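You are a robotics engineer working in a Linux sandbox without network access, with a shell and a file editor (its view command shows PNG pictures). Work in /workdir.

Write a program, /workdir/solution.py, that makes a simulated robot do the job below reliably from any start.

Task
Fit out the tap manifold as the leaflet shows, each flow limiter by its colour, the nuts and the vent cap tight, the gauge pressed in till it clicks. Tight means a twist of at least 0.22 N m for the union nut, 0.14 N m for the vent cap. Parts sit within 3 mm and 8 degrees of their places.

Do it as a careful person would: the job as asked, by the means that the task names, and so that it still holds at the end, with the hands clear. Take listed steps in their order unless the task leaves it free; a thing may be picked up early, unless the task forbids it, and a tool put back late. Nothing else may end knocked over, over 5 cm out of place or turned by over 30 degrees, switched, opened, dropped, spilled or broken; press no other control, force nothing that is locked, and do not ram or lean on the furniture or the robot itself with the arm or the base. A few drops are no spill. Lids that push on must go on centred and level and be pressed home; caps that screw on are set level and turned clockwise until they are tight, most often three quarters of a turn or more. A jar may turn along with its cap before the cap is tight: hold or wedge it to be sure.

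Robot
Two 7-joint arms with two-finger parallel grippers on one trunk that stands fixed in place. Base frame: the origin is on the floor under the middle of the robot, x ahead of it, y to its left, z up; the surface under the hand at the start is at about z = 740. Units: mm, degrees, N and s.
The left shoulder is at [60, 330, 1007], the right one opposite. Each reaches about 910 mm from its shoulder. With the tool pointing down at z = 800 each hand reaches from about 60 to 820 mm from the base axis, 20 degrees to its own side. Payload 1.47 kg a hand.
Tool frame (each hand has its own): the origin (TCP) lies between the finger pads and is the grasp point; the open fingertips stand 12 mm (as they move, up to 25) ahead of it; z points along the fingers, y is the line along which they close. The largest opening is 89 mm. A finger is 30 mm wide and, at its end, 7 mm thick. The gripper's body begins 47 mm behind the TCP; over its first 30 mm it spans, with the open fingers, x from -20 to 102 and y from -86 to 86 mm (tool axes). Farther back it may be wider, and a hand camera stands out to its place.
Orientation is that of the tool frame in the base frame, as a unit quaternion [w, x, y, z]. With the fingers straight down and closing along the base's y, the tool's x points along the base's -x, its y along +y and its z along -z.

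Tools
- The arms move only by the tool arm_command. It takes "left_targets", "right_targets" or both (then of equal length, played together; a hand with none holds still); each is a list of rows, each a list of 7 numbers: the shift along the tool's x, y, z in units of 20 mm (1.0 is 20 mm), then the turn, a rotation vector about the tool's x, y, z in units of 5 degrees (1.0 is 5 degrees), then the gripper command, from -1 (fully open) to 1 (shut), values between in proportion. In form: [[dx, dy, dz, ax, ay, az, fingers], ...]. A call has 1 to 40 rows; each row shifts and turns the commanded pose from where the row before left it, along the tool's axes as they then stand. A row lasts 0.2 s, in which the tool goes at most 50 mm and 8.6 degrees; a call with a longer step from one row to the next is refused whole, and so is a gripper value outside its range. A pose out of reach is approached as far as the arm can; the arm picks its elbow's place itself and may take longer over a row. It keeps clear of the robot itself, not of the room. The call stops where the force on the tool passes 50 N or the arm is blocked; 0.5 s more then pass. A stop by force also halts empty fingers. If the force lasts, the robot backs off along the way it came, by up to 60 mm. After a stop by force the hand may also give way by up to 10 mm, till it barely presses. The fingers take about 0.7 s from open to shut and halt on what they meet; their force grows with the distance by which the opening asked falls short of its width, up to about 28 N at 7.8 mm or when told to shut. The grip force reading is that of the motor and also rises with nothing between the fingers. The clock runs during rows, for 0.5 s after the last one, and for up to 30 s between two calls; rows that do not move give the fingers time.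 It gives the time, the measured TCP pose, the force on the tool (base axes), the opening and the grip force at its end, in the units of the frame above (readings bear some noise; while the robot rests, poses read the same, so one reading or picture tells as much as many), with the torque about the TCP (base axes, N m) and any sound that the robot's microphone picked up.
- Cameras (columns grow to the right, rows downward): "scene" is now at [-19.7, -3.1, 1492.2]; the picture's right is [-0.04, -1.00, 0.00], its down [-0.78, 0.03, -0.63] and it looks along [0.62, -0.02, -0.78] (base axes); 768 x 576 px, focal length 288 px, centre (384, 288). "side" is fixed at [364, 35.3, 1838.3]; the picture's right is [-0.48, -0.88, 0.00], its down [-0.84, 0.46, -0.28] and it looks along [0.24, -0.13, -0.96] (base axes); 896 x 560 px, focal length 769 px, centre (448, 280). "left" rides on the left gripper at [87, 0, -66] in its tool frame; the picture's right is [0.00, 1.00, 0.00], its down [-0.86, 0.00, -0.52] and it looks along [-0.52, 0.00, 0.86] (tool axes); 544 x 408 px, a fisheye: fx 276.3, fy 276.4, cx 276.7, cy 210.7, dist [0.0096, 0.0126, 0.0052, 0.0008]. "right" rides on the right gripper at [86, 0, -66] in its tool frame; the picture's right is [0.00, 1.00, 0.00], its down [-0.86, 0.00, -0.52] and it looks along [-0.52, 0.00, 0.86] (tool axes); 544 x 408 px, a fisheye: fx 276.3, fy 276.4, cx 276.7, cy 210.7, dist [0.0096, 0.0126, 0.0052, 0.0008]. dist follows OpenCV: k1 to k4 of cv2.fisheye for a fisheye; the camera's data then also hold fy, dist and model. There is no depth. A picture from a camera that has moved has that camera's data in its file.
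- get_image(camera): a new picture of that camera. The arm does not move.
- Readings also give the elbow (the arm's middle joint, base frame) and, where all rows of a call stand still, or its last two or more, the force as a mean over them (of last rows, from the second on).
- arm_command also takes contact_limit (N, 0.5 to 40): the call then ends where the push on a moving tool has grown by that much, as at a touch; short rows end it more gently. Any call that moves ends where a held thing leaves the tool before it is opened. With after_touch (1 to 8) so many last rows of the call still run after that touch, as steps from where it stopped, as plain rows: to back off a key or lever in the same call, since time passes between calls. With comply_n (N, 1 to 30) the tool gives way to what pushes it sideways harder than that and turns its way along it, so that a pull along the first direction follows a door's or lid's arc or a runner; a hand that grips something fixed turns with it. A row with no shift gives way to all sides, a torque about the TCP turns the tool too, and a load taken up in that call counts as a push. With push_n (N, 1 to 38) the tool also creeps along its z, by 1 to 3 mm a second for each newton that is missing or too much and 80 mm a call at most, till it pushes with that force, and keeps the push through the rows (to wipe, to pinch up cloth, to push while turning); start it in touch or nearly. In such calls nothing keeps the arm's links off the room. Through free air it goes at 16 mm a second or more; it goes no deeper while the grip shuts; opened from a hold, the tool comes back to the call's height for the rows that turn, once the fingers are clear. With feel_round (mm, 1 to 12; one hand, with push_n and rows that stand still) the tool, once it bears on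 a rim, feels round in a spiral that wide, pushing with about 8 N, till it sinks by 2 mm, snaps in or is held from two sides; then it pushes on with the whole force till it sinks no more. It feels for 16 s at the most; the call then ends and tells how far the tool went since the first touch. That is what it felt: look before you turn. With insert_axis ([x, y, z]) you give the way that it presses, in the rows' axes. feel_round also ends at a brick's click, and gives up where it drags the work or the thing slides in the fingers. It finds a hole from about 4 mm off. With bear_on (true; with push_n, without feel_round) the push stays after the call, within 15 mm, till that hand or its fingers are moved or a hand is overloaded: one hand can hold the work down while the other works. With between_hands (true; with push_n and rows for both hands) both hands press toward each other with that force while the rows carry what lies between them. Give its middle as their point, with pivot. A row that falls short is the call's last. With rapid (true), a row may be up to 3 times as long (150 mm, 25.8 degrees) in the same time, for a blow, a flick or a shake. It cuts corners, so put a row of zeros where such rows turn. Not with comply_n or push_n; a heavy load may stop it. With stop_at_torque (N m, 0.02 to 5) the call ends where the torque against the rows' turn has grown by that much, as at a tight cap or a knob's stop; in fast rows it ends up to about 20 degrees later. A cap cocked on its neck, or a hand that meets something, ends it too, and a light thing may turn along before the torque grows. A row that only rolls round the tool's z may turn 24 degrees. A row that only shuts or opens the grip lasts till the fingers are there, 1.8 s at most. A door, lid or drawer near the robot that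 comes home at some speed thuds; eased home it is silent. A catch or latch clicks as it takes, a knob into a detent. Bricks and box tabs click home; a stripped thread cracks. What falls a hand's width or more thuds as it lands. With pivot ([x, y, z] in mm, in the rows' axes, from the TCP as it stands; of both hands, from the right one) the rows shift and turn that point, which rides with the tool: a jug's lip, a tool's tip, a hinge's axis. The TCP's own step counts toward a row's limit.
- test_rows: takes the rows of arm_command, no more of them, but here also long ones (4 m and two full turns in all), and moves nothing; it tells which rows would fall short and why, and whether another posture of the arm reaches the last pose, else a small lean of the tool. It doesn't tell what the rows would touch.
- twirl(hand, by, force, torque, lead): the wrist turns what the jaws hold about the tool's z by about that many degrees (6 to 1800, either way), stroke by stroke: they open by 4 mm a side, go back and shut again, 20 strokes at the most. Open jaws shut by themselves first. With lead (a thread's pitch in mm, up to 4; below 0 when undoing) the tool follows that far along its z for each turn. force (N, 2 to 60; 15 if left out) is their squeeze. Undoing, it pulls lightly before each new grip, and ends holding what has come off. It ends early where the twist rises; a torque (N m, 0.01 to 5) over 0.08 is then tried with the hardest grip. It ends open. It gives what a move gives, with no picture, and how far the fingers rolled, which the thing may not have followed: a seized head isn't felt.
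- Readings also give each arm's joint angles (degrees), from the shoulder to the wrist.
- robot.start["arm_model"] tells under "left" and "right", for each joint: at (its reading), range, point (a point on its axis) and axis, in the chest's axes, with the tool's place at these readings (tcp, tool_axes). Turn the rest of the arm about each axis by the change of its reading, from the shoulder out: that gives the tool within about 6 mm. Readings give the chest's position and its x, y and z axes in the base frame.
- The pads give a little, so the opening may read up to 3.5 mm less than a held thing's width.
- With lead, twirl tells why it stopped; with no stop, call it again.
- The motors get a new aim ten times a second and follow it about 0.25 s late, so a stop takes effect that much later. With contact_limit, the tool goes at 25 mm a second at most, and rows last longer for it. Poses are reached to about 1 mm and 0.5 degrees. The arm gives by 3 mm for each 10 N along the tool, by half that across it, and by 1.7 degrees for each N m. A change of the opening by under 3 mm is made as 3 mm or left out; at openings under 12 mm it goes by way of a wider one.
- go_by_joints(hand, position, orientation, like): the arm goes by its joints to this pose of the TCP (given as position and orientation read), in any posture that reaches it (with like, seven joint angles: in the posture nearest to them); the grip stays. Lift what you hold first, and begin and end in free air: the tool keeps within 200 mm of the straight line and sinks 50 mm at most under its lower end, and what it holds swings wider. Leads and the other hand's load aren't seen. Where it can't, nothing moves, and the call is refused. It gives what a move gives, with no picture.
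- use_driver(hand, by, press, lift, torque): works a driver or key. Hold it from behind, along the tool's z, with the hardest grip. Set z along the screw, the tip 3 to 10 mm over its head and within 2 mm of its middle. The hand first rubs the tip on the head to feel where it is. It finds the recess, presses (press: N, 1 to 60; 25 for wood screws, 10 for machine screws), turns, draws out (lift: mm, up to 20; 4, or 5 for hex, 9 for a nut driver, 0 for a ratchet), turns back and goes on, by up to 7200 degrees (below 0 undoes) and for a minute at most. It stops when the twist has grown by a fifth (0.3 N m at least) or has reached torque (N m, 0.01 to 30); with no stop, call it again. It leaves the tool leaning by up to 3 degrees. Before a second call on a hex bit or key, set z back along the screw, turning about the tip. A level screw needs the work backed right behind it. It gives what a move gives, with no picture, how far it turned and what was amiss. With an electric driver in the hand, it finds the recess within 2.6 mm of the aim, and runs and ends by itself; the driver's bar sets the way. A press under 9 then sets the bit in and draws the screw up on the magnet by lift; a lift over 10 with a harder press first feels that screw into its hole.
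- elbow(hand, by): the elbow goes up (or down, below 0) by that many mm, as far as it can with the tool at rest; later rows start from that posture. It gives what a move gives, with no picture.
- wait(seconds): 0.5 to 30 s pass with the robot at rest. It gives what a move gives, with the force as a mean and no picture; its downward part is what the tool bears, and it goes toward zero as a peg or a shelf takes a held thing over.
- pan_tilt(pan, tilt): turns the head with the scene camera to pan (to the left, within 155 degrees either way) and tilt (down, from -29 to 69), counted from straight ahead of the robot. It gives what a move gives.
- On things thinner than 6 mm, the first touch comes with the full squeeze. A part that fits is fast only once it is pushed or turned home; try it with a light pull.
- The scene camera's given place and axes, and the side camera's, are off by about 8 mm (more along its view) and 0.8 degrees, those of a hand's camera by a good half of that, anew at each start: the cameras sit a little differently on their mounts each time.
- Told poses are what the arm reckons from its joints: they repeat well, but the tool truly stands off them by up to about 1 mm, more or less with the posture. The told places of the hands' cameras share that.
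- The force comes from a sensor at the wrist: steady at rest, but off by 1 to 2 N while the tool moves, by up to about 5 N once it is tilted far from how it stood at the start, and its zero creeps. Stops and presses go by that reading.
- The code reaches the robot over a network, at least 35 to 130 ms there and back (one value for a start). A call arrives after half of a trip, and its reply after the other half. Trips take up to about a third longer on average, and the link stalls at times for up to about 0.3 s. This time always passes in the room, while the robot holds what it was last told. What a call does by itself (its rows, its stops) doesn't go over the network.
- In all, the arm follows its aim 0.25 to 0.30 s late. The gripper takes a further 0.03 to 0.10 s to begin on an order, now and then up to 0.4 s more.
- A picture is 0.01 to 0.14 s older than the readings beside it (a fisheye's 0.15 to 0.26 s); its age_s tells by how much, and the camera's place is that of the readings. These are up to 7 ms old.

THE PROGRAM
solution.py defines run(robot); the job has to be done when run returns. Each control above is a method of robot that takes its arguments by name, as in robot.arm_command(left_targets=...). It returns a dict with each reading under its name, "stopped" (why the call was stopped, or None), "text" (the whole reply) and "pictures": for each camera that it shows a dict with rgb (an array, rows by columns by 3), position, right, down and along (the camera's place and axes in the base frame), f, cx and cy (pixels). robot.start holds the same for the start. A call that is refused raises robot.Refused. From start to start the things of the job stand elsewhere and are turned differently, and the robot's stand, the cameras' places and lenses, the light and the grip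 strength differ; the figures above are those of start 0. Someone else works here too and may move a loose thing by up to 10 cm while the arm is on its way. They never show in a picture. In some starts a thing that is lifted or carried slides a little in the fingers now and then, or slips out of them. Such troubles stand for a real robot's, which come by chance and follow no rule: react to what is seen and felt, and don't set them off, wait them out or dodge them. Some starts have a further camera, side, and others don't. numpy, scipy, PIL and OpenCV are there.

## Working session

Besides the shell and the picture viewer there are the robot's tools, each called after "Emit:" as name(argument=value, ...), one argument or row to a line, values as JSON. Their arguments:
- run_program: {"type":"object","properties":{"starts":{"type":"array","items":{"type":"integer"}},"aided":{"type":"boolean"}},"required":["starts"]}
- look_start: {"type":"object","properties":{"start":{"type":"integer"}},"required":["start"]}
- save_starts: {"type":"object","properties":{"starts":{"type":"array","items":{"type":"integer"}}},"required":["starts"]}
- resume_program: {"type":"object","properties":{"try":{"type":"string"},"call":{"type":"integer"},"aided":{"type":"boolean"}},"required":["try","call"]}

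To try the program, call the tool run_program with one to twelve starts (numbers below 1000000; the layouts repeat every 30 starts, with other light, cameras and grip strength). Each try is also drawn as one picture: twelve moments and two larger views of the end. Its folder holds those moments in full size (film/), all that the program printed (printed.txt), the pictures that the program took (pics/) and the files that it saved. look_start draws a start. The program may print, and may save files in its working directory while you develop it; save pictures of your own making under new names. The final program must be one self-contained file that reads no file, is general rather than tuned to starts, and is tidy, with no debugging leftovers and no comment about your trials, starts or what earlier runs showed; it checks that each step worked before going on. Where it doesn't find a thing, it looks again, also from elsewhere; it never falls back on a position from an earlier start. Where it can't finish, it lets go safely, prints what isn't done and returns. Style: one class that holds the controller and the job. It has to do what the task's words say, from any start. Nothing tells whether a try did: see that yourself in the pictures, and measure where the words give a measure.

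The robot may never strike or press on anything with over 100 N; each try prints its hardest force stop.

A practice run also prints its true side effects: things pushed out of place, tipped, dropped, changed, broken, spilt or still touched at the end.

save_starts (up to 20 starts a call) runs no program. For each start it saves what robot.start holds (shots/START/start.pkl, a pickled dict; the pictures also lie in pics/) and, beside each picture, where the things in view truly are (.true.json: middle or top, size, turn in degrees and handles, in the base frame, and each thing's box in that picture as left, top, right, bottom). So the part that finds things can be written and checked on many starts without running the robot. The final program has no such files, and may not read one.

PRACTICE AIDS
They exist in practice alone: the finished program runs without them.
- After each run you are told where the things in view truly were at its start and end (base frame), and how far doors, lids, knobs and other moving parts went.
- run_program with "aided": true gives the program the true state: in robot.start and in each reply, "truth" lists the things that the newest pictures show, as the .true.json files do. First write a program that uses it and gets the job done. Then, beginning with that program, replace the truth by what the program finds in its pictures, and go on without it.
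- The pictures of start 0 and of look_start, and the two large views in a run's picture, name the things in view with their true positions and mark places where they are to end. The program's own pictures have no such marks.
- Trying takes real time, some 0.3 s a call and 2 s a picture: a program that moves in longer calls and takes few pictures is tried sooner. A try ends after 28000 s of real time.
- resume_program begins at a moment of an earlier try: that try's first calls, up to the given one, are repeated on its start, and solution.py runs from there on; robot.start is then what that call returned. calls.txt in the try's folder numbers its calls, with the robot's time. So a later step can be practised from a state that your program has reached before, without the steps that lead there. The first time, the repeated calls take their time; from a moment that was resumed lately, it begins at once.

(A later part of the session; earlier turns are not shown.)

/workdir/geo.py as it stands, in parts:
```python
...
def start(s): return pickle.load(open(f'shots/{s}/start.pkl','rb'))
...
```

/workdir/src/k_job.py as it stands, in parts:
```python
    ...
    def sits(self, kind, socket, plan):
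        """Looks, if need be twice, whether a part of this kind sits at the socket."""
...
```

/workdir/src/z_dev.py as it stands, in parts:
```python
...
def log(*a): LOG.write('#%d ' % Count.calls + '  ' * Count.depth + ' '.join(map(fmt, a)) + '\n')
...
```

```bash
cd /workdir; cat src/g_survey.py src/h_handling.py
```

```text
    # ---------------------------------------------------------------- getting to know the place

    def overview(self):
        """Views of the whole work area from above, from other places each time."""
        shift = (0, -35, 20)[self.surveys % 3]
        self.surveys += 1
        views = []
        for hand, side in SIDES.items():
            self.use(hand)
            self.fingers(hand, 20)
            for lane, y in enumerate((400, 240, 80)):
                for x, tilt in ((290, 0), (420, 10), (570, 20), (725, 30))[::(-1) ** lane]:
                    position = np.array([x - abs(shift) * (x > 300), side * (y + shift), TABLE + 180])
                    self.travel(hand, position, self.attitude(self.bearing(hand, position), tilt))
                    views.append(self.see(hand))
        return views

    def missing(self):
        """The kinds of which a part is neither fitted nor known on the table."""
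        known = [part.kind for part in self.parts] + sum(self.fitted, [])
        return [kind for kind, spec in KINDS.items() if known.count(kind) < spec.count]

    def wanted(self, part):
        """Whether this can be a missing part: no known one is in its place."""
        return part.kind in self.missing() and all(
            self.apart(self.middle(part), self.middle(other)) > self.widest(other.kind)[2] + 4 for other in self.parts)

    def forget(self, part):
        self.parts = [other for other in self.parts if other is not part]

    def search(self):
        """Looks over the table for the parts that are missing, and closely at whatever may be one."""
        views = self.overview()
        self.scenery = self.find_scenery(views, self.parts)
        for kind in self.missing():
            for part in itertools.islice(filter(self.wanted, self.find_strays(views, kind)), 5):
                self.examine(part)
        self.scenery = self.find_scenery(views, self.parts)

    def get_bearings(self):
        """Finds the manifold and the leaflet, calibrates both hand cameras on the ports, and finds the parts."""
        views = self.overview()
        self.sockets = self.find_manifold(views)
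        self.leaflet = None if self.sockets is None else self.find_leaflet(views)
        if self.leaflet is None:
            raise Setback('the manifold and its leaflet were not found')
        for hand in ('right', 'left'):
            self.use(hand)
            ports = sorted(self.sockets[1:5], key=lambda port: -SIDES[hand] * port[1])
            for port, off, tilt, height in ((0, -40, 15, 135), (1, 0, 32, 135), (0, 40, 15, 135),
                                            (0, 0, 5, 200), (2, 0, 28, 200)):
                view = self.look_at(hand, ports[port], self.bearing(hand, ports[port]) + off, tilt, height)
                views += [view] if view else []
            self.calibrate(hand, views)
        self.sockets = np.mean(list(self.own_sockets.values()), 0)
        leaflet = self.find_leaflet(views)
        self.leaflet = self.leaflet if leaflet is None else leaflet
        for part in self.find_parts(views):
            if part.score > 0.4 and self.wanted(part):
                self.parts.append(part)
        self.scenery = self.fixtures = self.find_scenery(views, self.parts)

    def read_leaflet(self):
        """Notes the limiters' colours for the four taps, from step 3 of the leaflet."""
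        panel = self.on_leaflet(self.leaflet, 140, 250)
        orders = set(itertools.permutations([colour for colour, count in COLOURS.items() for _ in range(count)]))
        tints = np.zeros((4, len(COLOURS)))
        for distance, hand in itertools.product((210, 170), sorted(SIDES, key=lambda hand: -SIDES[hand] * panel[1])):
            yaw = self.bearing(hand, panel)
            pose = self.camera_pose(hand, panel + distance * (0.67 * UP - 0.74 * self.heading(yaw)), yaw, 58)
            if self.posture(hand, *pose) is not None and self.clearance(self.obstacles(), *pose, 20) > 25:
                self.use(hand)
                self.travel(hand, *pose)
                tints += self.leaflet_tints(self.see(hand))
                self.park(hand)
            ranked = sorted((sum(tap[list(COLOURS).index(colour)] for tap, colour in zip(tints, order)), order)
                            for order in orders)
            if ranked[-1][0] - ranked[-2][0] > 0.15:
                break
        if not tints.any():
            raise Setback('the leaflet could not be read')
        self.colours = ranked[-1][1]

    # ---------------------------------------------------------------- handling a part

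    def match_top(self, view, kind, foot, slack):
        """Fits the circles on an upright part's top; gives the score and the foot."""
        spec = KINDS[kind]
        top = self.height(kind) * UP
        score, centre = self.match_circles(view, foot + top, spec.marks, slack,
                                           self.hue(view, 'red') if kind == 'cap' else None)
        return score, centre - top

    def confirm(self, part, plan):
        """Looks closely at a part and notes where it stands; tells whether it is there."""
        for height in (135, 170):
            view = self.look_at(plan.hand, part.foot + self.height(part.kind) * UP, plan.yaw, min(plan.tilt, 27), height)
            outline = view and self.match_part(view, part.kind, part.foot, slack=12)
            if outline and outline[0] > 0.35:
                score, foot = self.match_top(view, part.kind, outline[1], 3)
                if score > 0.35:
                    part.foot = foot
                    return True
        return False

    def holding(self):
        held = self.held
        return abs(self.reading[held.hand + '_opening'] - held.width) < 2.5

    def held_foot(self):
        position, attitude = self.pose(self.held.hand)
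        return position + attitude @ self.held.foot

    def grip(self, hand, part, position, attitude, width, tilt):
        """Comes down on the part with open fingers and closes them on it; tilt is the one to set it down with."""
        corner = position[2] + self.fingertip(width) * attitude[2, 2] - 15 * abs(attitude[2, 0])
        depth = self.skin(KINDS[part.kind].body, part.foot, self.frame(part.axis))[:, 2].max() - corner
        self.travel(hand, position + (depth + 12) * UP, attitude)
        self.forget(part)
        if not self.move(hand, position, step=8, contact_limit=5) and self.pose(hand)[0][2] > position[2] + 4:
            raise Setback(f'the fingers met something at the {part.kind}')
        self.fingers(hand, 0)
        if abs(self.reading[hand + '_opening'] - width) > 2.5:
            raise Setback(f'the {part.kind} was not gripped well')
        position, attitude = self.see(hand).tool
        foot, axis = (part.foot - position) @ attitude, part.axis @ attitude
        foot[1] = -axis[1] * self.height(part.kind) / 2
        self.held = SimpleNamespace(hand=hand, kind=part.kind, foot=foot, axis=axis, width=width, tilt=tilt)

    def pick(self, part, plan):
        hand, width = plan.hand, KINDS[part.kind].width
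        self.use(hand)
        self.fingers(hand, width + 12)
        if not self.confirm(part, plan):
            self.examine(part)
            raise Setback(f'the {part.kind} is not as it was')
        self.grip(hand, part, *self.grasp_pose(part.kind, part.foot, plan.yaw, plan.tilt), width, plan.tilt)

    def release(self):
        """Opens the fingers and lifts them clear of the part."""
        held, self.held = self.held, None
        self.fingers(held.hand, held.width + 10)
        self.rise(held.hand, self.height(held.kind) + 5, step=15)

    def carry_pose(self, foot, yaw):
        attitude = self.attitude(yaw, self.held.tilt)
        return foot - attitude @ self.held.foot, attitude

    def lead(self, foot, step=1.2, limit=3.0):
        """Leads the held part's foot gently to a place; tells whether it got there without bearing on anything."""
        hand = self.held.hand
        before = self.force(hand)
        arrived = self.move(hand, foot - self.aim[hand][1] @ self.held.foot, step=step, contact_limit=limit)
        return arrived and (self.force(hand) - before)[2] < 2

    def set_down(self):
        """Puts the held part on a free spot of the table, and looks how it has come to rest."""
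        held = self.held
        _, spot, yaw = self.plan_landing(held.hand, held, self.obstacles())
        if spot is None:
            held.tilt = min(held.tilt, 45) - 10
            raise Setback(f'there is no room to set the {held.kind} down')
        axis = self.attitude(yaw, held.tilt) @ held.axis
        foot = self.resting(held.kind, spot, axis)
        self.travel(held.hand, *self.carry_pose(foot + 15 * UP, yaw))
        self.lead(foot - 2 * UP, step=1.5)
        self.release()
        self.examine(SimpleNamespace(kind=held.kind, foot=foot, axis=axis))

    def relay(self, part):
        """Moves an upright part to where there is room and both hands reach it."""
        plan = self.plan_carry(part)
        if plan.cost == np.inf:
            raise Setback(f'no hand gets at the {part.kind}')
        self.pick(part, plan)
        self.set_down()

    def get_clear(self):
        """Lifts the hands straight out of the work, after opening the fingers unless they still carry a part."""
        if self.held is not None:
            self.held.width = self.reading[self.held.hand + '_opening']
            if self.held.width < 4:
                self.held = None
        for hand in set(SIDES) - self.parked:
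            if self.held is None:
                self.fingers(hand, min(self.reading[hand + '_opening'] + 14, FULL_OPENING))
            if not self.rise(hand, 60, step=10, contact_limit=8) and self.held is not None and self.reading['stopped']:
                self.release()

    def aim_at(self, socket, yaw):
        """Looks at the socket past the held part; gives the point to lead the part to, at the socket's top."""
        hand, fit = self.held.hand, FITS[self.held.kind]
        top = self.own_sockets[hand][socket]
        marks, height = fit.guide or (None, 0)
        view = self.look_at(hand, top + height * UP, yaw, self.held.tilt)
        if view is None:
            raise Setback('the socket cannot be looked at')
        if marks is None:
            return top
        score, centre = self.match_circles(view, top + height * UP, marks, 3.5)
        if score < 0.35:
            raise Setback(f'the place for the {self.held.kind} does not look right')
        return centre - height * UP

    def enter(self, target, yaw):
        """Leads the held part into or onto its place, feeling round where it bears on a rim; gives that place."""
        hand, fit = self.held.hand, FITS[self.held.kind]
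        self.travel(hand, *self.carry_pose(target + (fit.entry + 14) * UP, yaw))
        self.move(hand, self.carry_pose(target + (fit.entry + 3) * UP, yaw)[0], step=8, contact_limit=4)
        if not self.lead(target + fit.led * UP) and self.held_foot()[2] > target[2] + fit.led + 1:
            self.play(hand, [STILL] * 2, push_n=5, feel_round=4, insert_axis=(-UP @ self.aim[hand][1]).tolist())
            self.aim[hand] = self.pose(hand)
        foot = self.held_foot()
        if foot[2] > target[2] + fit.led + 2:
            raise Setback(f'the {self.held.kind} did not go in')
        return np.append(foot[:2], target[2])
```

```bash
cd /workdir; cat src/i_righting.py src/j_fastening.py src/k_job.py src/z_dev.py; cat mk.sh sm.sh
```

```text
    # ---------------------------------------------------------------- righting a toppled part

    def turning_hold(self, kind, axis, width, attitudes):
        """Where a part's foot best lies in the tool frame, with the fingers off the table in all attitudes.

        The axis is given in tool axes. Gives how deeply the pads cover the part, and the foot."""
        bottom, top, radius = self.widest(kind)
        tip = self.fingertip(width)
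        x, z = np.meshgrid(np.arange(-25, 25.1, 0.5), np.arange(tip - 25, tip + 5, 0.5))
        middles = np.stack([x, 0 * x, z], -1).reshape(-1, 3)
        feet = middles - axis * (bottom + top) / 2
        line = feet[:, None] + np.linspace(bottom, top, 9)[:, None] * axis
        cover = np.clip(np.minimum(15 - abs(line[..., 0]), tip - line[..., 2]), 0, 6).mean(1)
        cover -= 0.01 * np.linalg.norm(middles - [0, 0, tip - 8], axis=1)
        for attitude in attitudes:
            up = UP @ attitude
            gap = tip * up[2] - 15 * abs(up[0]) - feet @ up + self.foot_height(kind, attitude @ axis)
            cover -= 10 * np.maximum(2 - gap, 0)
        return cover.max(), feet[cover.argmax()]

    def ways_to_turn(self, part, goal):
        """Grasps of the part, each with the tilt of the tool that then brings its axis to the goal's elevation.

        With no goal the part is only carried, and may be held by its ends."""
        spec = KINDS[part.kind]
        for off, tilt in itertools.product(range(0, 360, 30 if abs(part.axis[2]) > 0.9 else 90), TURNING_TILTS):
            yaw = self.azimuth(part.axis) + off
            lean = np.degrees(np.arctan2(part.axis[2], part.axis @ self.heading(yaw)))
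            wanted = tilt if goal is None else tilt + (goal - lean + 180) % 360 - 180
            end = np.clip(wanted, TURNING_TILTS[0], TURNING_TILTS[-1])
            attitude = self.attitude(yaw, tilt)
            axis = part.axis @ attitude
            endwise = goal is None and abs(axis[1]) > 0.9
            if (endwise or abs(axis[1]) < 0.1) and abs(wanted - end) <= (spec.settles if goal == 90 else 15):
                width = self.height(part.kind) if endwise else max(spec.width, 2 * self.widest(part.kind)[2] - 1)
                cover, foot = self.turning_hold(part.kind, axis, width, (attitude, self.attitude(yaw, end)))
                if cover > 1.5:
                    yield SimpleNamespace(kind=part.kind, foot=foot, axis=axis, width=width, tilt=end, attitude=attitude,
                                          position=part.foot - attitude @ foot, cost=6 - cover + ((wanted - end) / 12) ** 2)

    def plan_turn(self, part):
        """The hand and the grasp that bring a toppled part upright, or else nearer to that, or else to more room."""
        elevation = np.degrees(np.arcsin(part.axis[2]))
        goals = {90: 0, **{goal: 5 for goal in KINDS[part.kind].lies if goal > elevation + 10}, None: 20}
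        cloud, options = self.obstacles(but=part), []
        for goal, cost in goals.items():
            for way, hand in itertools.product(self.ways_to_turn(part, goal), SIDES):
                here = self.awkwardness(hand, cloud, way.position, way.attitude, way.width + 10)
                options.append((cost + way.cost + here, hand, way))
        best = (np.inf, None, None)
        for cost, hand, way in sorted(options, key=lambda option: option[0]):
            if cost < best[0]:
                best = min(best, (cost + self.plan_landing(hand, way, cloud)[0], hand, way), key=lambda option: option[0])
        return best[1:]

    def turn_over(self, part):
        """Takes a toppled part, tilts the hand and sets the part down; first moves a neighbour that is in the way."""
        hand, way = self.plan_turn(part)
        if way is None:
            neighbours = [other for other in self.parts if other is not part and other.axis[2] > 0.9
                          and self.apart(other.foot, self.middle(part)) < 70]
            if not neighbours:
                raise Setback(f'no hand gets at the toppled {part.kind}')
            return self.relay(min(neighbours, key=lambda other: self.apart(other.foot, self.middle(part))))
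        self.use(hand)
        self.fingers(hand, way.width + 10)
        self.grip(hand, part, way.position, way.attitude, way.width, way.tilt)
        self.set_down()

    def look_from(self, point, azimuth, elevations):
        """A view of the point from that side, at the first elevation that a hand gets to; None if there is none."""
        cloud = self.obstacles()
        for elevation in elevations:
            direction, options = self.direction(azimuth, elevation), []
            for hand, (off, tilt) in itertools.product(SIDES, LOOKING_ATTITUDES):
                yaw = self.bearing(hand, point) + off
                back, aside, _ = np.degrees(np.arcsin(direction @ self.attitude(yaw, tilt)))
                if not (-5 < back < 50 and abs(aside) < (33 if back < 30 else 11)):
                    continue
                for distance in range(140, 241, 20):
                    position, attitude = self.camera_pose(hand, point + distance * direction, yaw, tilt)
                    if position[2] > TABLE + 55 and self.clearance(cloud, position, attitude, FULL_OPENING) > 12:
                        cost = (self.awkwardness(hand, cloud, position, attitude, FULL_OPENING) + distance / 30
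                                + 2 * (hand in self.parked) + abs(off) / 120 + np.hypot(back - 25, aside) / 20)
                        options.append((cost, hand, position, attitude))
                        break
            cost, hand, *pose = min(options, key=lambda option: option[0], default=(np.inf, None))
            if cost < np.inf:
                self.use(hand)
                self.fingers(hand, FULL_OPENING)
                self.travel(hand, *pose)
                return self.see(hand)
        return None

    def examine(self, part):
        """Looks at a part from above and from three sides, and notes how it rests; forgets it if it is not there."""
        kind, place = part.kind, self.middle(part)
        self.forget(part)
        above = self.look_from(place, 180, (89, 78, 66))
        fits = [(*self.match_resting(above, kind, place, axis, 15), axis) for axis in self.resting_axes(kind, 10) if above]
        score, part.foot, part.axis = max(fits, key=lambda fit: fit[0], default=(0, part.foot, part.axis))
        if score < 0.45 or not self.wanted(part):
            return
        views = [self.look_from(self.middle(part), self.azimuth(part.axis) + off, (45, 56)) for off in (0, 90, 180)]
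        views = list(filter(None, views))

        def merit(fit):
            score, foot, axis = fit
            middle = foot + axis * self.height(kind) / 2
            outlines = sum(self.match_resting(view, kind, middle, axis, 3)[0] for view in views)
            return score + outlines / 6 + 0.7 * self.match_ends([above, *views], kind, foot, axis)

        _, part.foot, part.axis = max((fit for fit in fits if fit[0] > score - 0.25), key=merit)
        self.parts.append(part)

    # ---------------------------------------------------------------- fastening

    def plan_strokes(self, kind, socket):
        """The hand, tilt, first yaw and length of the strokes that screw a part on at the socket."""
        cloud, foot = self.obstacles(but=socket), self.seat(kind, socket)
        best = SimpleNamespace(cost=np.inf)
        for hand, tilt in itertools.product(SIDES, (5, 15, 25, 35)):
            yaws = self.bearing(hand, foot) + np.arange(72, -73, -18)
            costs = [self.awkwardness(hand, cloud, *self.grasp_pose(kind, foot, yaw, tilt), KINDS[kind].width + 10)
                     for yaw in yaws]
            for span in (6, 4, 2):
                for first in range(len(yaws) - span):
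                    cost = max(costs[first:first + span + 1]) + 12 / span + tilt / 20 + abs(first + span / 2 - 4) / 4
                    if cost < best.cost:
                        best = SimpleNamespace(cost=cost, hand=hand, tilt=tilt, yaw=yaws[first], stroke=18 * span)
        if best.cost == np.inf:
            raise Setback(f'no hand can turn the {kind}')
        return best

    def twist(self, hand, centre):
        """The torque on the tool about the vertical through the centre."""
        lever = (self.pose(hand)[0] - centre) / 1000
        return self.reading[hand + '_wrist_torque'][2] + np.cross(lever, self.force(hand))[2]

    def tighten(self, hand, centre, zero, need):
        """Turns on in small steps till the twist, counted from the zero, is safely over the need; tells if it is."""
        for _ in range(14):
            self.swing(hand, centre, -2.5)
            if self.twist(hand, centre) - zero > need + TWIST_MARGIN:
                return True
        return False

    def start_thread(self, place):
        """Sets the held nut or cap on its thread, gives it a first turn and lets go."""
        foot = place + (FITS[self.held.kind].rest + THREAD_TURNS * THREAD_PITCH) * UP
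        if self.held_foot()[2] > foot[2] + 3:
            self.lead(foot + 3 * UP, limit=4)
        self.lead(foot - 1.0 * UP, limit=6)
        self.swing(self.held.hand, foot, -30, rise=-0.3)
        self.release()

    def screw_tight(self, kind, socket):
        """Turns the nut or cap down its thread, stroke by stroke, till it is tight."""
        plan = self.plan_strokes(kind, socket)
        hand, opening = plan.hand, KINDS[kind].width + 10
        foot = self.own_sockets[hand][socket] + (FITS[kind].rest + THREAD_TURNS * THREAD_PITCH) * UP
        self.use(hand)
        self.fingers(hand, opening)
        position, attitude = self.grasp_pose(kind, foot, plan.yaw, plan.tilt)
        self.travel(hand, position + 50 * UP, attitude)
        if not self.move(hand, position, step=10, contact_limit=6) and self.pose(hand)[0][2] > position[2] + 4:
            raise Setback(f'the fingers met something at the {kind}')
        turned, tight = 30, False
        while not tight and turned < 360 * (THREAD_TURNS + 2):
            start = position - min(turned / 360, THREAD_TURNS) * THREAD_PITCH * UP
            self.move(hand, start, attitude)
            if np.linalg.norm(self.aim[hand][0] - start) > 1:
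                self.move(hand, start, attitude)
            zero = self.twist(hand, foot)
            self.fingers(hand, 0)
            if abs(self.reading[hand + '_opening'] - KINDS[kind].width) > 3:
                raise Setback(f'the {kind} is not on its thread')
            if not self.swing(hand, foot, -plan.stroke, rise=-0.3 - plan.stroke / 360 * THREAD_PITCH, step=6,
                              stop_at_torque=TIGHT[kind]):
                tight = self.tighten(hand, foot, zero, TIGHT[kind])
            twist = self.twist(hand, foot)
            turned -= Rotation.from_matrix(self.pose(hand)[1] @ attitude.T).as_rotvec(degrees=True)[2]
            self.fingers(hand, opening)
            tight = tight and twist - self.twist(hand, foot) > TIGHT[kind] + TWIST_MARGIN / 2
        self.rise(hand, 50, step=15)
        if not tight or turned < 360 * (THREAD_TURNS - 1):
            raise Setback(f'the {kind} did not run down its thread and get tight')

    def press_home(self, place):
        """Presses the held gauge straight down till it clicks; if no click is heard, tries it with a light pull."""
        hand = self.held.hand
        before, self.sounds = self.force(hand), ''
        while 'snap' not in self.sounds and 'click' not in self.sounds:
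            push = self.force(hand) - before
            if push[2] > 36 or self.held_foot()[2] < place[2] + FITS['gauge'].rest - 10:
                self.rise(hand, 0.3 * push[2], step=3)
                if self.rise(hand, 8, step=1, contact_limit=4):
                    raise Setback('the gauge did not click')
                break
            self.move(hand, self.aim[hand][0] + 0.12 * push * [1, 1, 0] - 1.5 * UP)
        self.release()

    # ---------------------------------------------------------------- the job

    def sits(self, kind, socket, plan):
        """Looks, if need be twice, whether a part of this kind sits at the socket."""
        spec, (_, shoulder, radius) = KINDS[kind], self.widest(kind)
        foot = self.own_sockets[plan.hand][socket] + FITS[kind].rest * UP
        top = foot + self.height(kind) * UP
        self.use(plan.hand)
        for yaw, height in ((plan.goal_yaw, 135), (self.bearing(plan.hand, foot), 160)):
            if view := self.look_at(plan.hand, top, yaw, min(plan.tilt, 27), height):
                hue = self.hue(view, spec.hue)
                score, _ = self.match_circles(view, top, spec.marks, 2.25, hue if kind in TIGHT else None)
                tint, = self.sample(view, [foot + shoulder * UP + self.circle(0.74 * radius)], hue)
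                if score > 0.33 and tint.mean() > (0 if kind == 'strainer' else 0.7):
                    return True
        return False

    def put_in(self, socket, plan):
        """Brings the held part to its socket and lets go of it there."""
        kind = self.held.kind
        try:
            place = self.enter(self.aim_at(socket, plan.goal_yaw), plan.goal_yaw)
            if kind in TIGHT:
                self.start_thread(place)
            elif kind == 'gauge':
                self.press_home(place)
            else:
                self.release()
        except Setback:
            if self.holding() or kind == 'gauge' or self.apart(self.held_foot(), self.sockets[socket]) > 15:
                raise
            self.get_clear()
            if self.held is not None or not self.sits(kind, socket, plan):
                raise

    def install(self, part, socket):
        kind, plan = part.kind, self.plan_carry(part, socket)
        if plan.cost > 12 + 2 * self.unrest and not (plan.cost < np.inf and self.roomy(part)):
            return self.relay(part)
        self.pick(part, plan)
        self.put_in(socket, plan)
        if kind in TIGHT:
            self.screw_tight(kind, socket)
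        if not self.sits(kind, socket, plan):
            raise Setback(f'the {kind} does not sit at its place')
        self.fitted[socket].append(kind)
        self.unrest = 0

    def roomy(self, part):
        """Whether the part stands about as well as a relay would put it."""
        return self.apart(self.free_spots(self.obstacles(but=part))[:30], part.foot).min() < 25

    def next_pair(self, wanted):
        """A part and its socket: paired from left to right, toppled parts first, then the farthest."""
        pairs = []
        for kind in sorted(set(wanted.values())):
            sockets = sorted((socket for socket in wanted if wanted[socket] == kind), key=lambda i: self.sockets[i, 1])
            pairs += zip(sorted((part for part in self.parts if part.kind == kind), key=lambda part: part.foot[1]), sockets)
        return max(pairs, key=lambda pair: (pair[0].axis[2] < 0.9, pair[0].foot[0]), default=(None, None))

    def do_step(self, step):
        """Fits the wanted kind at each of these sockets; after a setback it finds and rights what went astray."""
        searches = 0
        for _ in range(len(step) + SPARE_MOVES):
            if not self.undone(step):
                return
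            part, socket = self.next_pair(self.undone(step))
            searches = searches if self.missing() else 0
            try:
                if self.held is not None:
                    self.set_down()
                elif self.missing() and searches < (1 if part else 4):
                    searches += 1
                    self.search()
                elif part is None:
                    return
                elif part.axis[2] < 0.9:
                    self.turn_over(part)
                else:
                    self.install(part, socket)
            except Setback as setback:
                print('Setback:', setback)
                self.unrest = min(self.unrest + 1, 4)
                self.get_clear()

    def steps(self):
        """The leaflet's steps, each as the kind that it puts at each socket."""
        taps = range(1, 5)
        return [dict.fromkeys(taps, 'strainer'), dict(zip(taps, self.colours or ['limiter'] * 4)),
                dict.fromkeys(taps, 'tail'), dict.fromkeys(taps, 'nut'), {0: 'gauge'}, {5: 'cap'}]

    def undone(self, step):
        return {socket: kind for socket, kind in step.items() if kind not in self.fitted[socket]}

    def fit_out(self):
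        for step in self.steps():
            self.do_step(step)
            if self.undone(step):
                return

    def attempt(self, action, *arguments):
        """Tries an action up to three times; tells whether it worked."""
        for _ in range(3):
            try:
                action(*arguments)
                return True
            except Setback as setback:
                print('Setback:', setback)
                self.get_clear()
        return False

    def finish(self):
        """Puts down what is still held, takes the hands clear, and tells what is not done."""
        self.attempt(lambda: self.held is None or self.set_down())
        for hand in SIDES:
            self.attempt(self.park, hand)
        undone = [f'{kind} at {SOCKET_NAMES[socket]}' for step in self.steps() for socket, kind in self.undone(step).items()]
        print('Not done: ' + ', '.join(undone) if undone else 'The manifold is fitted out.')

    def run(self):
        for hand in SIDES:
            self.unwind(hand)
        self.parked = set(SIDES)
        if self.attempt(self.get_bearings) and self.attempt(self.read_leaflet):
            self.fit_out()
        self.finish()


def run(robot):
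    Job(robot).run()


import pickle, functools, traceback
np.set_printoptions(suppress=True, precision=2, linewidth=250)
VERBOSE = False
LOG = open('log.txt', 'w', buffering=1)
class Count: calls = 0; pics = 0; depth = 0
def fmt(v):
    if isinstance(v, np.ndarray): return 'R' if v.shape == (3, 3) else str(v.round(1)).replace('\n', '') if v.size < 20 else 'A'
    if isinstance(v, (float, np.floating)): return '%.2f' % v
    if isinstance(v, SimpleNamespace): return 'v%d' % v.n if hasattr(v, 'lens') else '{' + ' '.join(k + '=' + fmt(x) for k, x in vars(v).items()) + '}'
    if isinstance(v, (list, tuple)): return '(' + ' '.join(map(fmt, v)) + ')' if len(v) < 8 else 'L%d' % len(v)
    return str(v)
def log(*a): LOG.write('#%d ' % Count.calls + '  ' * Count.depth + ' '.join(map(fmt, a)) + '\n')
def state(j, h):
    r = j.reading
    return 'e%s F%s T%s op%s %s%s' % ((j.pose(h)[0] - j.aim[h][0]).round(1), r[h + '_contact_force'], r[h + '_wrist_torque'], r[h + '_opening'], 'STOP' + r['stopped'].split('):')[-1][:70] if r['stopped'] else '', [l for l in r['text'].splitlines() if l.startswith('heard')] or '')
def wrap(name, mode):
    f = getattr(Job, name)
    @functools.wraps(f)
    def g(self, *a, **k):
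        if mode == 'in': log(name, *a); Count.depth += 1
        try: out = f(self, *a, **k)
        except Setback as e:
            if mode == 'in': log('SETBACK', name, e)
            raise
        finally:
            if mode == 'in': Count.depth -= 1
        if mode == 'out': log(name, *a, '->', out)
        if mode == 'arm':
            h = a[0] if isinstance(a[0], str) else self.held.hand
            if (name != 'move' or not (out or k) or np.linalg.norm(self.force(h)) > 2.5) and (name != 'fingers' or a[1] == 0 or self.held is not None or np.linalg.norm(self.force(h)) > 2.5 or VERBOSE): log(name, *a, '->', out, self.pose(h)[0], state(self, h))
        return out
    setattr(Job, name, g)
for n in 'install pick relay set_down aim_at enter screw_tight start_thread search get_clear press_home release overview unwind read_leaflet turn_over grip examine'.split():
    if hasattr(Job, n): wrap(n, 'in')
for n in 'plan_carry plan_strokes plan_turn match_top sits confirm find_manifold find_leaflet leaflet_tints find_strays'.split(): wrap(n, 'out')
for n in 'lead swing move fingers'.split(): wrap(n, 'arm')
_see = Job.see
def see(self, hand):
    v = _see(self, hand); v.n = Count.pics
    pickle.dump({'pic': v.lens, 'last': {k: x for k, x in self.reading.items() if k not in ('pictures', 'truth')}, 'hand': hand, 'mount': self.mounts[hand], 'truth': self.robot.truth, 'held': self.held}, open('v%03d.pkl' % v.n, 'wb'))
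    Count.pics += 1
    if self.held is not None and self.robot.truth:
        c = v.tool[0] + v.tool[1] @ (self.held.foot + self.held.axis * KINDS[self.held.kind].body[-1][1] / 2)
        t = min(self.robot.truth, key=lambda t: np.linalg.norm(c - t['centre']))
        if np.linalg.norm(c - t['centre']) < 25: log('TRUEHELD', v, t['name'], (t['centre'] - c) @ v.tool[1], 'tilt', t.get('tilt'))
    return v
Job.see = see
_mc = Job.match_circles
def mc(self, view, centre, marks, *a, **k):
    out = _mc(self, view, centre, marks, *a, **k)
    if self.held is not None and marks != KINDS[self.held.kind].marks: log('circles', view, centre, '->', out[0], out[1] - centre)
    return out
Job.match_circles = mc
_cal = Job.calibrate
def cal(self, hand, views):
    _cal(self, hand, views); log('calibrate', hand, str(self.mounts[hand]), self.own_sockets[hand][[0, 5]])
Job.calibrate = cal
def dump(self): pickle.dump({k: v for k, v in vars(self).items() if k not in ('robot', 'reading')}, open('state%04d.pkl' % Count.calls, 'wb'))
def stock(self): log('stock', len(self.scenery), 'missing', self.missing(), ' '.join('%s%s%.2f' % (p.kind[:3], p.foot[:2].round(1), getattr(p, 'score', 1)) for p in self.parts))
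_gb = Job.get_bearings
def gb(self): _gb(self); stock(self); dump(self)
Job.get_bearings = gb
_se = Job.search
def se(self): dump(self); _se(self); stock(self)
Job.search = se
_to = Job.turn_over
def to(self, part): dump(self); _to(self, part)
Job.turn_over = to
_ex = Job.examine
def ex(self, part):
    n = Count.pics; _ex(self, part); mid = self.middle(part)
    T = [t for t in self.robot.truth or [] if self.apart(t['centre'], mid) < 12]
    log('EXAMINED', part.kind, 'v%d-%d' % (n, Count.pics - 1), any(p is part for p in self.parts), mid, 'az %d el %d' % (self.azimuth(part.axis), np.degrees(np.arcsin(part.axis[2]))), *[(t['name'][:6], (mid - t['centre']), 'tilt', t['tilt']) for t in T])
Job.examine = ex
_inst = Job.install
def inst(self, *a):
    pickle.dump({k: v for k, v in vars(self).items() if k not in ('robot', 'reading')}, open('state%04d.pkl' % Count.calls, 'wb'))
    return _inst(self, *a)
Job.install = inst
_enter = Job.enter
def enter(self, target, yaw, *a):
    c = Count.calls; out = _enter(self, target, yaw, *a); log('ENTERED', self.held.hand, self.held.kind, (out - target) @ self.about_vertical(yaw), 'calls', Count.calls - c); return out
Job.enter = enter
_tw = Job.tighten
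for n in ('tighten',): wrap(n, 'out')
_ov = Job.overview
def ov(self):
    seen = {}
    _s = Job.see
    def s2(self, hand):
        v = _s(self, hand)
        for t in self.robot.truth or []:
            if t.get('tilt', 0) > 5 or 742 < t['foot_top_z'][0] < 790: seen[t['name'] + str(t['centre'])] = t
        return v
    Job.see = s2
    try: return _ov(self)
    finally:
        Job.see = _s
        for t in seen.values(): log('ODD', t)
Job.overview = ov
class Proxy:
    def __init__(s, r): s.r = r; s.start = r.start; s.Refused = r.Refused; s.truth = None
    def __getattr__(s, n):
        f = getattr(s.r, n)
        def g(**k):
            Count.calls += 1; out = f(**k)
            if 'truth' in out: s.truth = out['truth']
            return out
        return g
def run(robot):
    proxy = Proxy(robot)
    try:
        if RESUME:
            import base64, zlib
            Count.calls, start, st = pickle.loads(zlib.decompress(base64.b64decode(RESUME)))
            now = dict(robot.start); proxy.start = start
            job = Job(proxy); vars(job).update(st)
            if 'left_position' in now: job.reading = now
            else: job.rest()
            pickle.dump(start, open('start.pkl', 'wb'))
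            job.fit_out(); job.finish()
        else:
            pickle.dump(dict(robot.start), open('start.pkl', 'wb'))
            Job(proxy).run()
    except Exception:
        log(traceback.format_exc()); raise
#!/bin/bash
# ./mk.sh | ./mk.sh final | ./mk.sh RUN CALL
cd /workdir
if [ "$1" = final ]; then cat src/[a-y]_*.py > solution.py; else cat src/*.py > solution.py
python - "$@" <<'P' >> solution.py
import sys,pickle,zlib,base64
if len(sys.argv)>2:
    r,c=sys.argv[1],int(sys.argv[2]); st=pickle.load(open(f'runs/{r}/start.pkl','rb'))
    for p in st['pictures'].values(): p.pop('rgb',None)
    print('\nRESUME = %r'%base64.b64encode(zlib.compress(pickle.dumps((c,st,pickle.load(open(f'runs/{r}/state{c:04d}.pkl','rb')))))))
else: print('\nRESUME = None')
P
fi; python -m py_compile solution.py; wc -l solution.py
#!/bin/bash
for r in runs/$1*; do echo "== $r $(ls -l --time-style=+%T $r/start.pkl $r/log.txt | awk '{print $6}' | tr '\n' ' ')"; grep "SETBACK install\|SETBACK overview\|ODD\|DEAD\|Error\|relay {\|verify.*False" $r/log.txt | grep -v "verify.* nut" | cut -c1-170; grep SCREWED $r/log.txt | awk '{printf "%s%s ", $4,$5}'; echo; grep TRUEHELD $r/log.txt | python -c "
import sys,re
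for l in sys.stdin:
    m=re.search(r'\[(.*)\] tilt (.*)',l); v=[float(x) for x in m[1].split()]
    if max(map(abs,v))>2.8 or float(m[2])>1: print(l.strip())
"; done
```

```bash
cd /workdir; ./mk.sh; cat > sm.sh <<'E'
#!/bin/bash
for r in runs/$1*; do echo "== $r $(ls -l --time-style=+%T $r/start.pkl $r/log.txt | awk '{print $6}' | tr '\n' ' ') $(tail -1 $r/log.txt | cut -c1-6)"; grep "EXAMINED\|SETBACK install\|SETBACK turn_over\|SETBACK search\|SETBACK overview\|ODD\|Error\|relay {\|sits.*False\|^#[0-9]* SETBACK" $r/log.txt | cut -c1-190; tail -2 $r/printed.txt | cut -c1-200; done
E
ls runs | tail -5; du -sh runs; df -h . | tail -1
```

```text
1543 solution.py
023_start11
023_start12
023_start13
023_start14
023_start15
2.8G	runs
/dev/vda        252G  4.5G   77G   6% /
```

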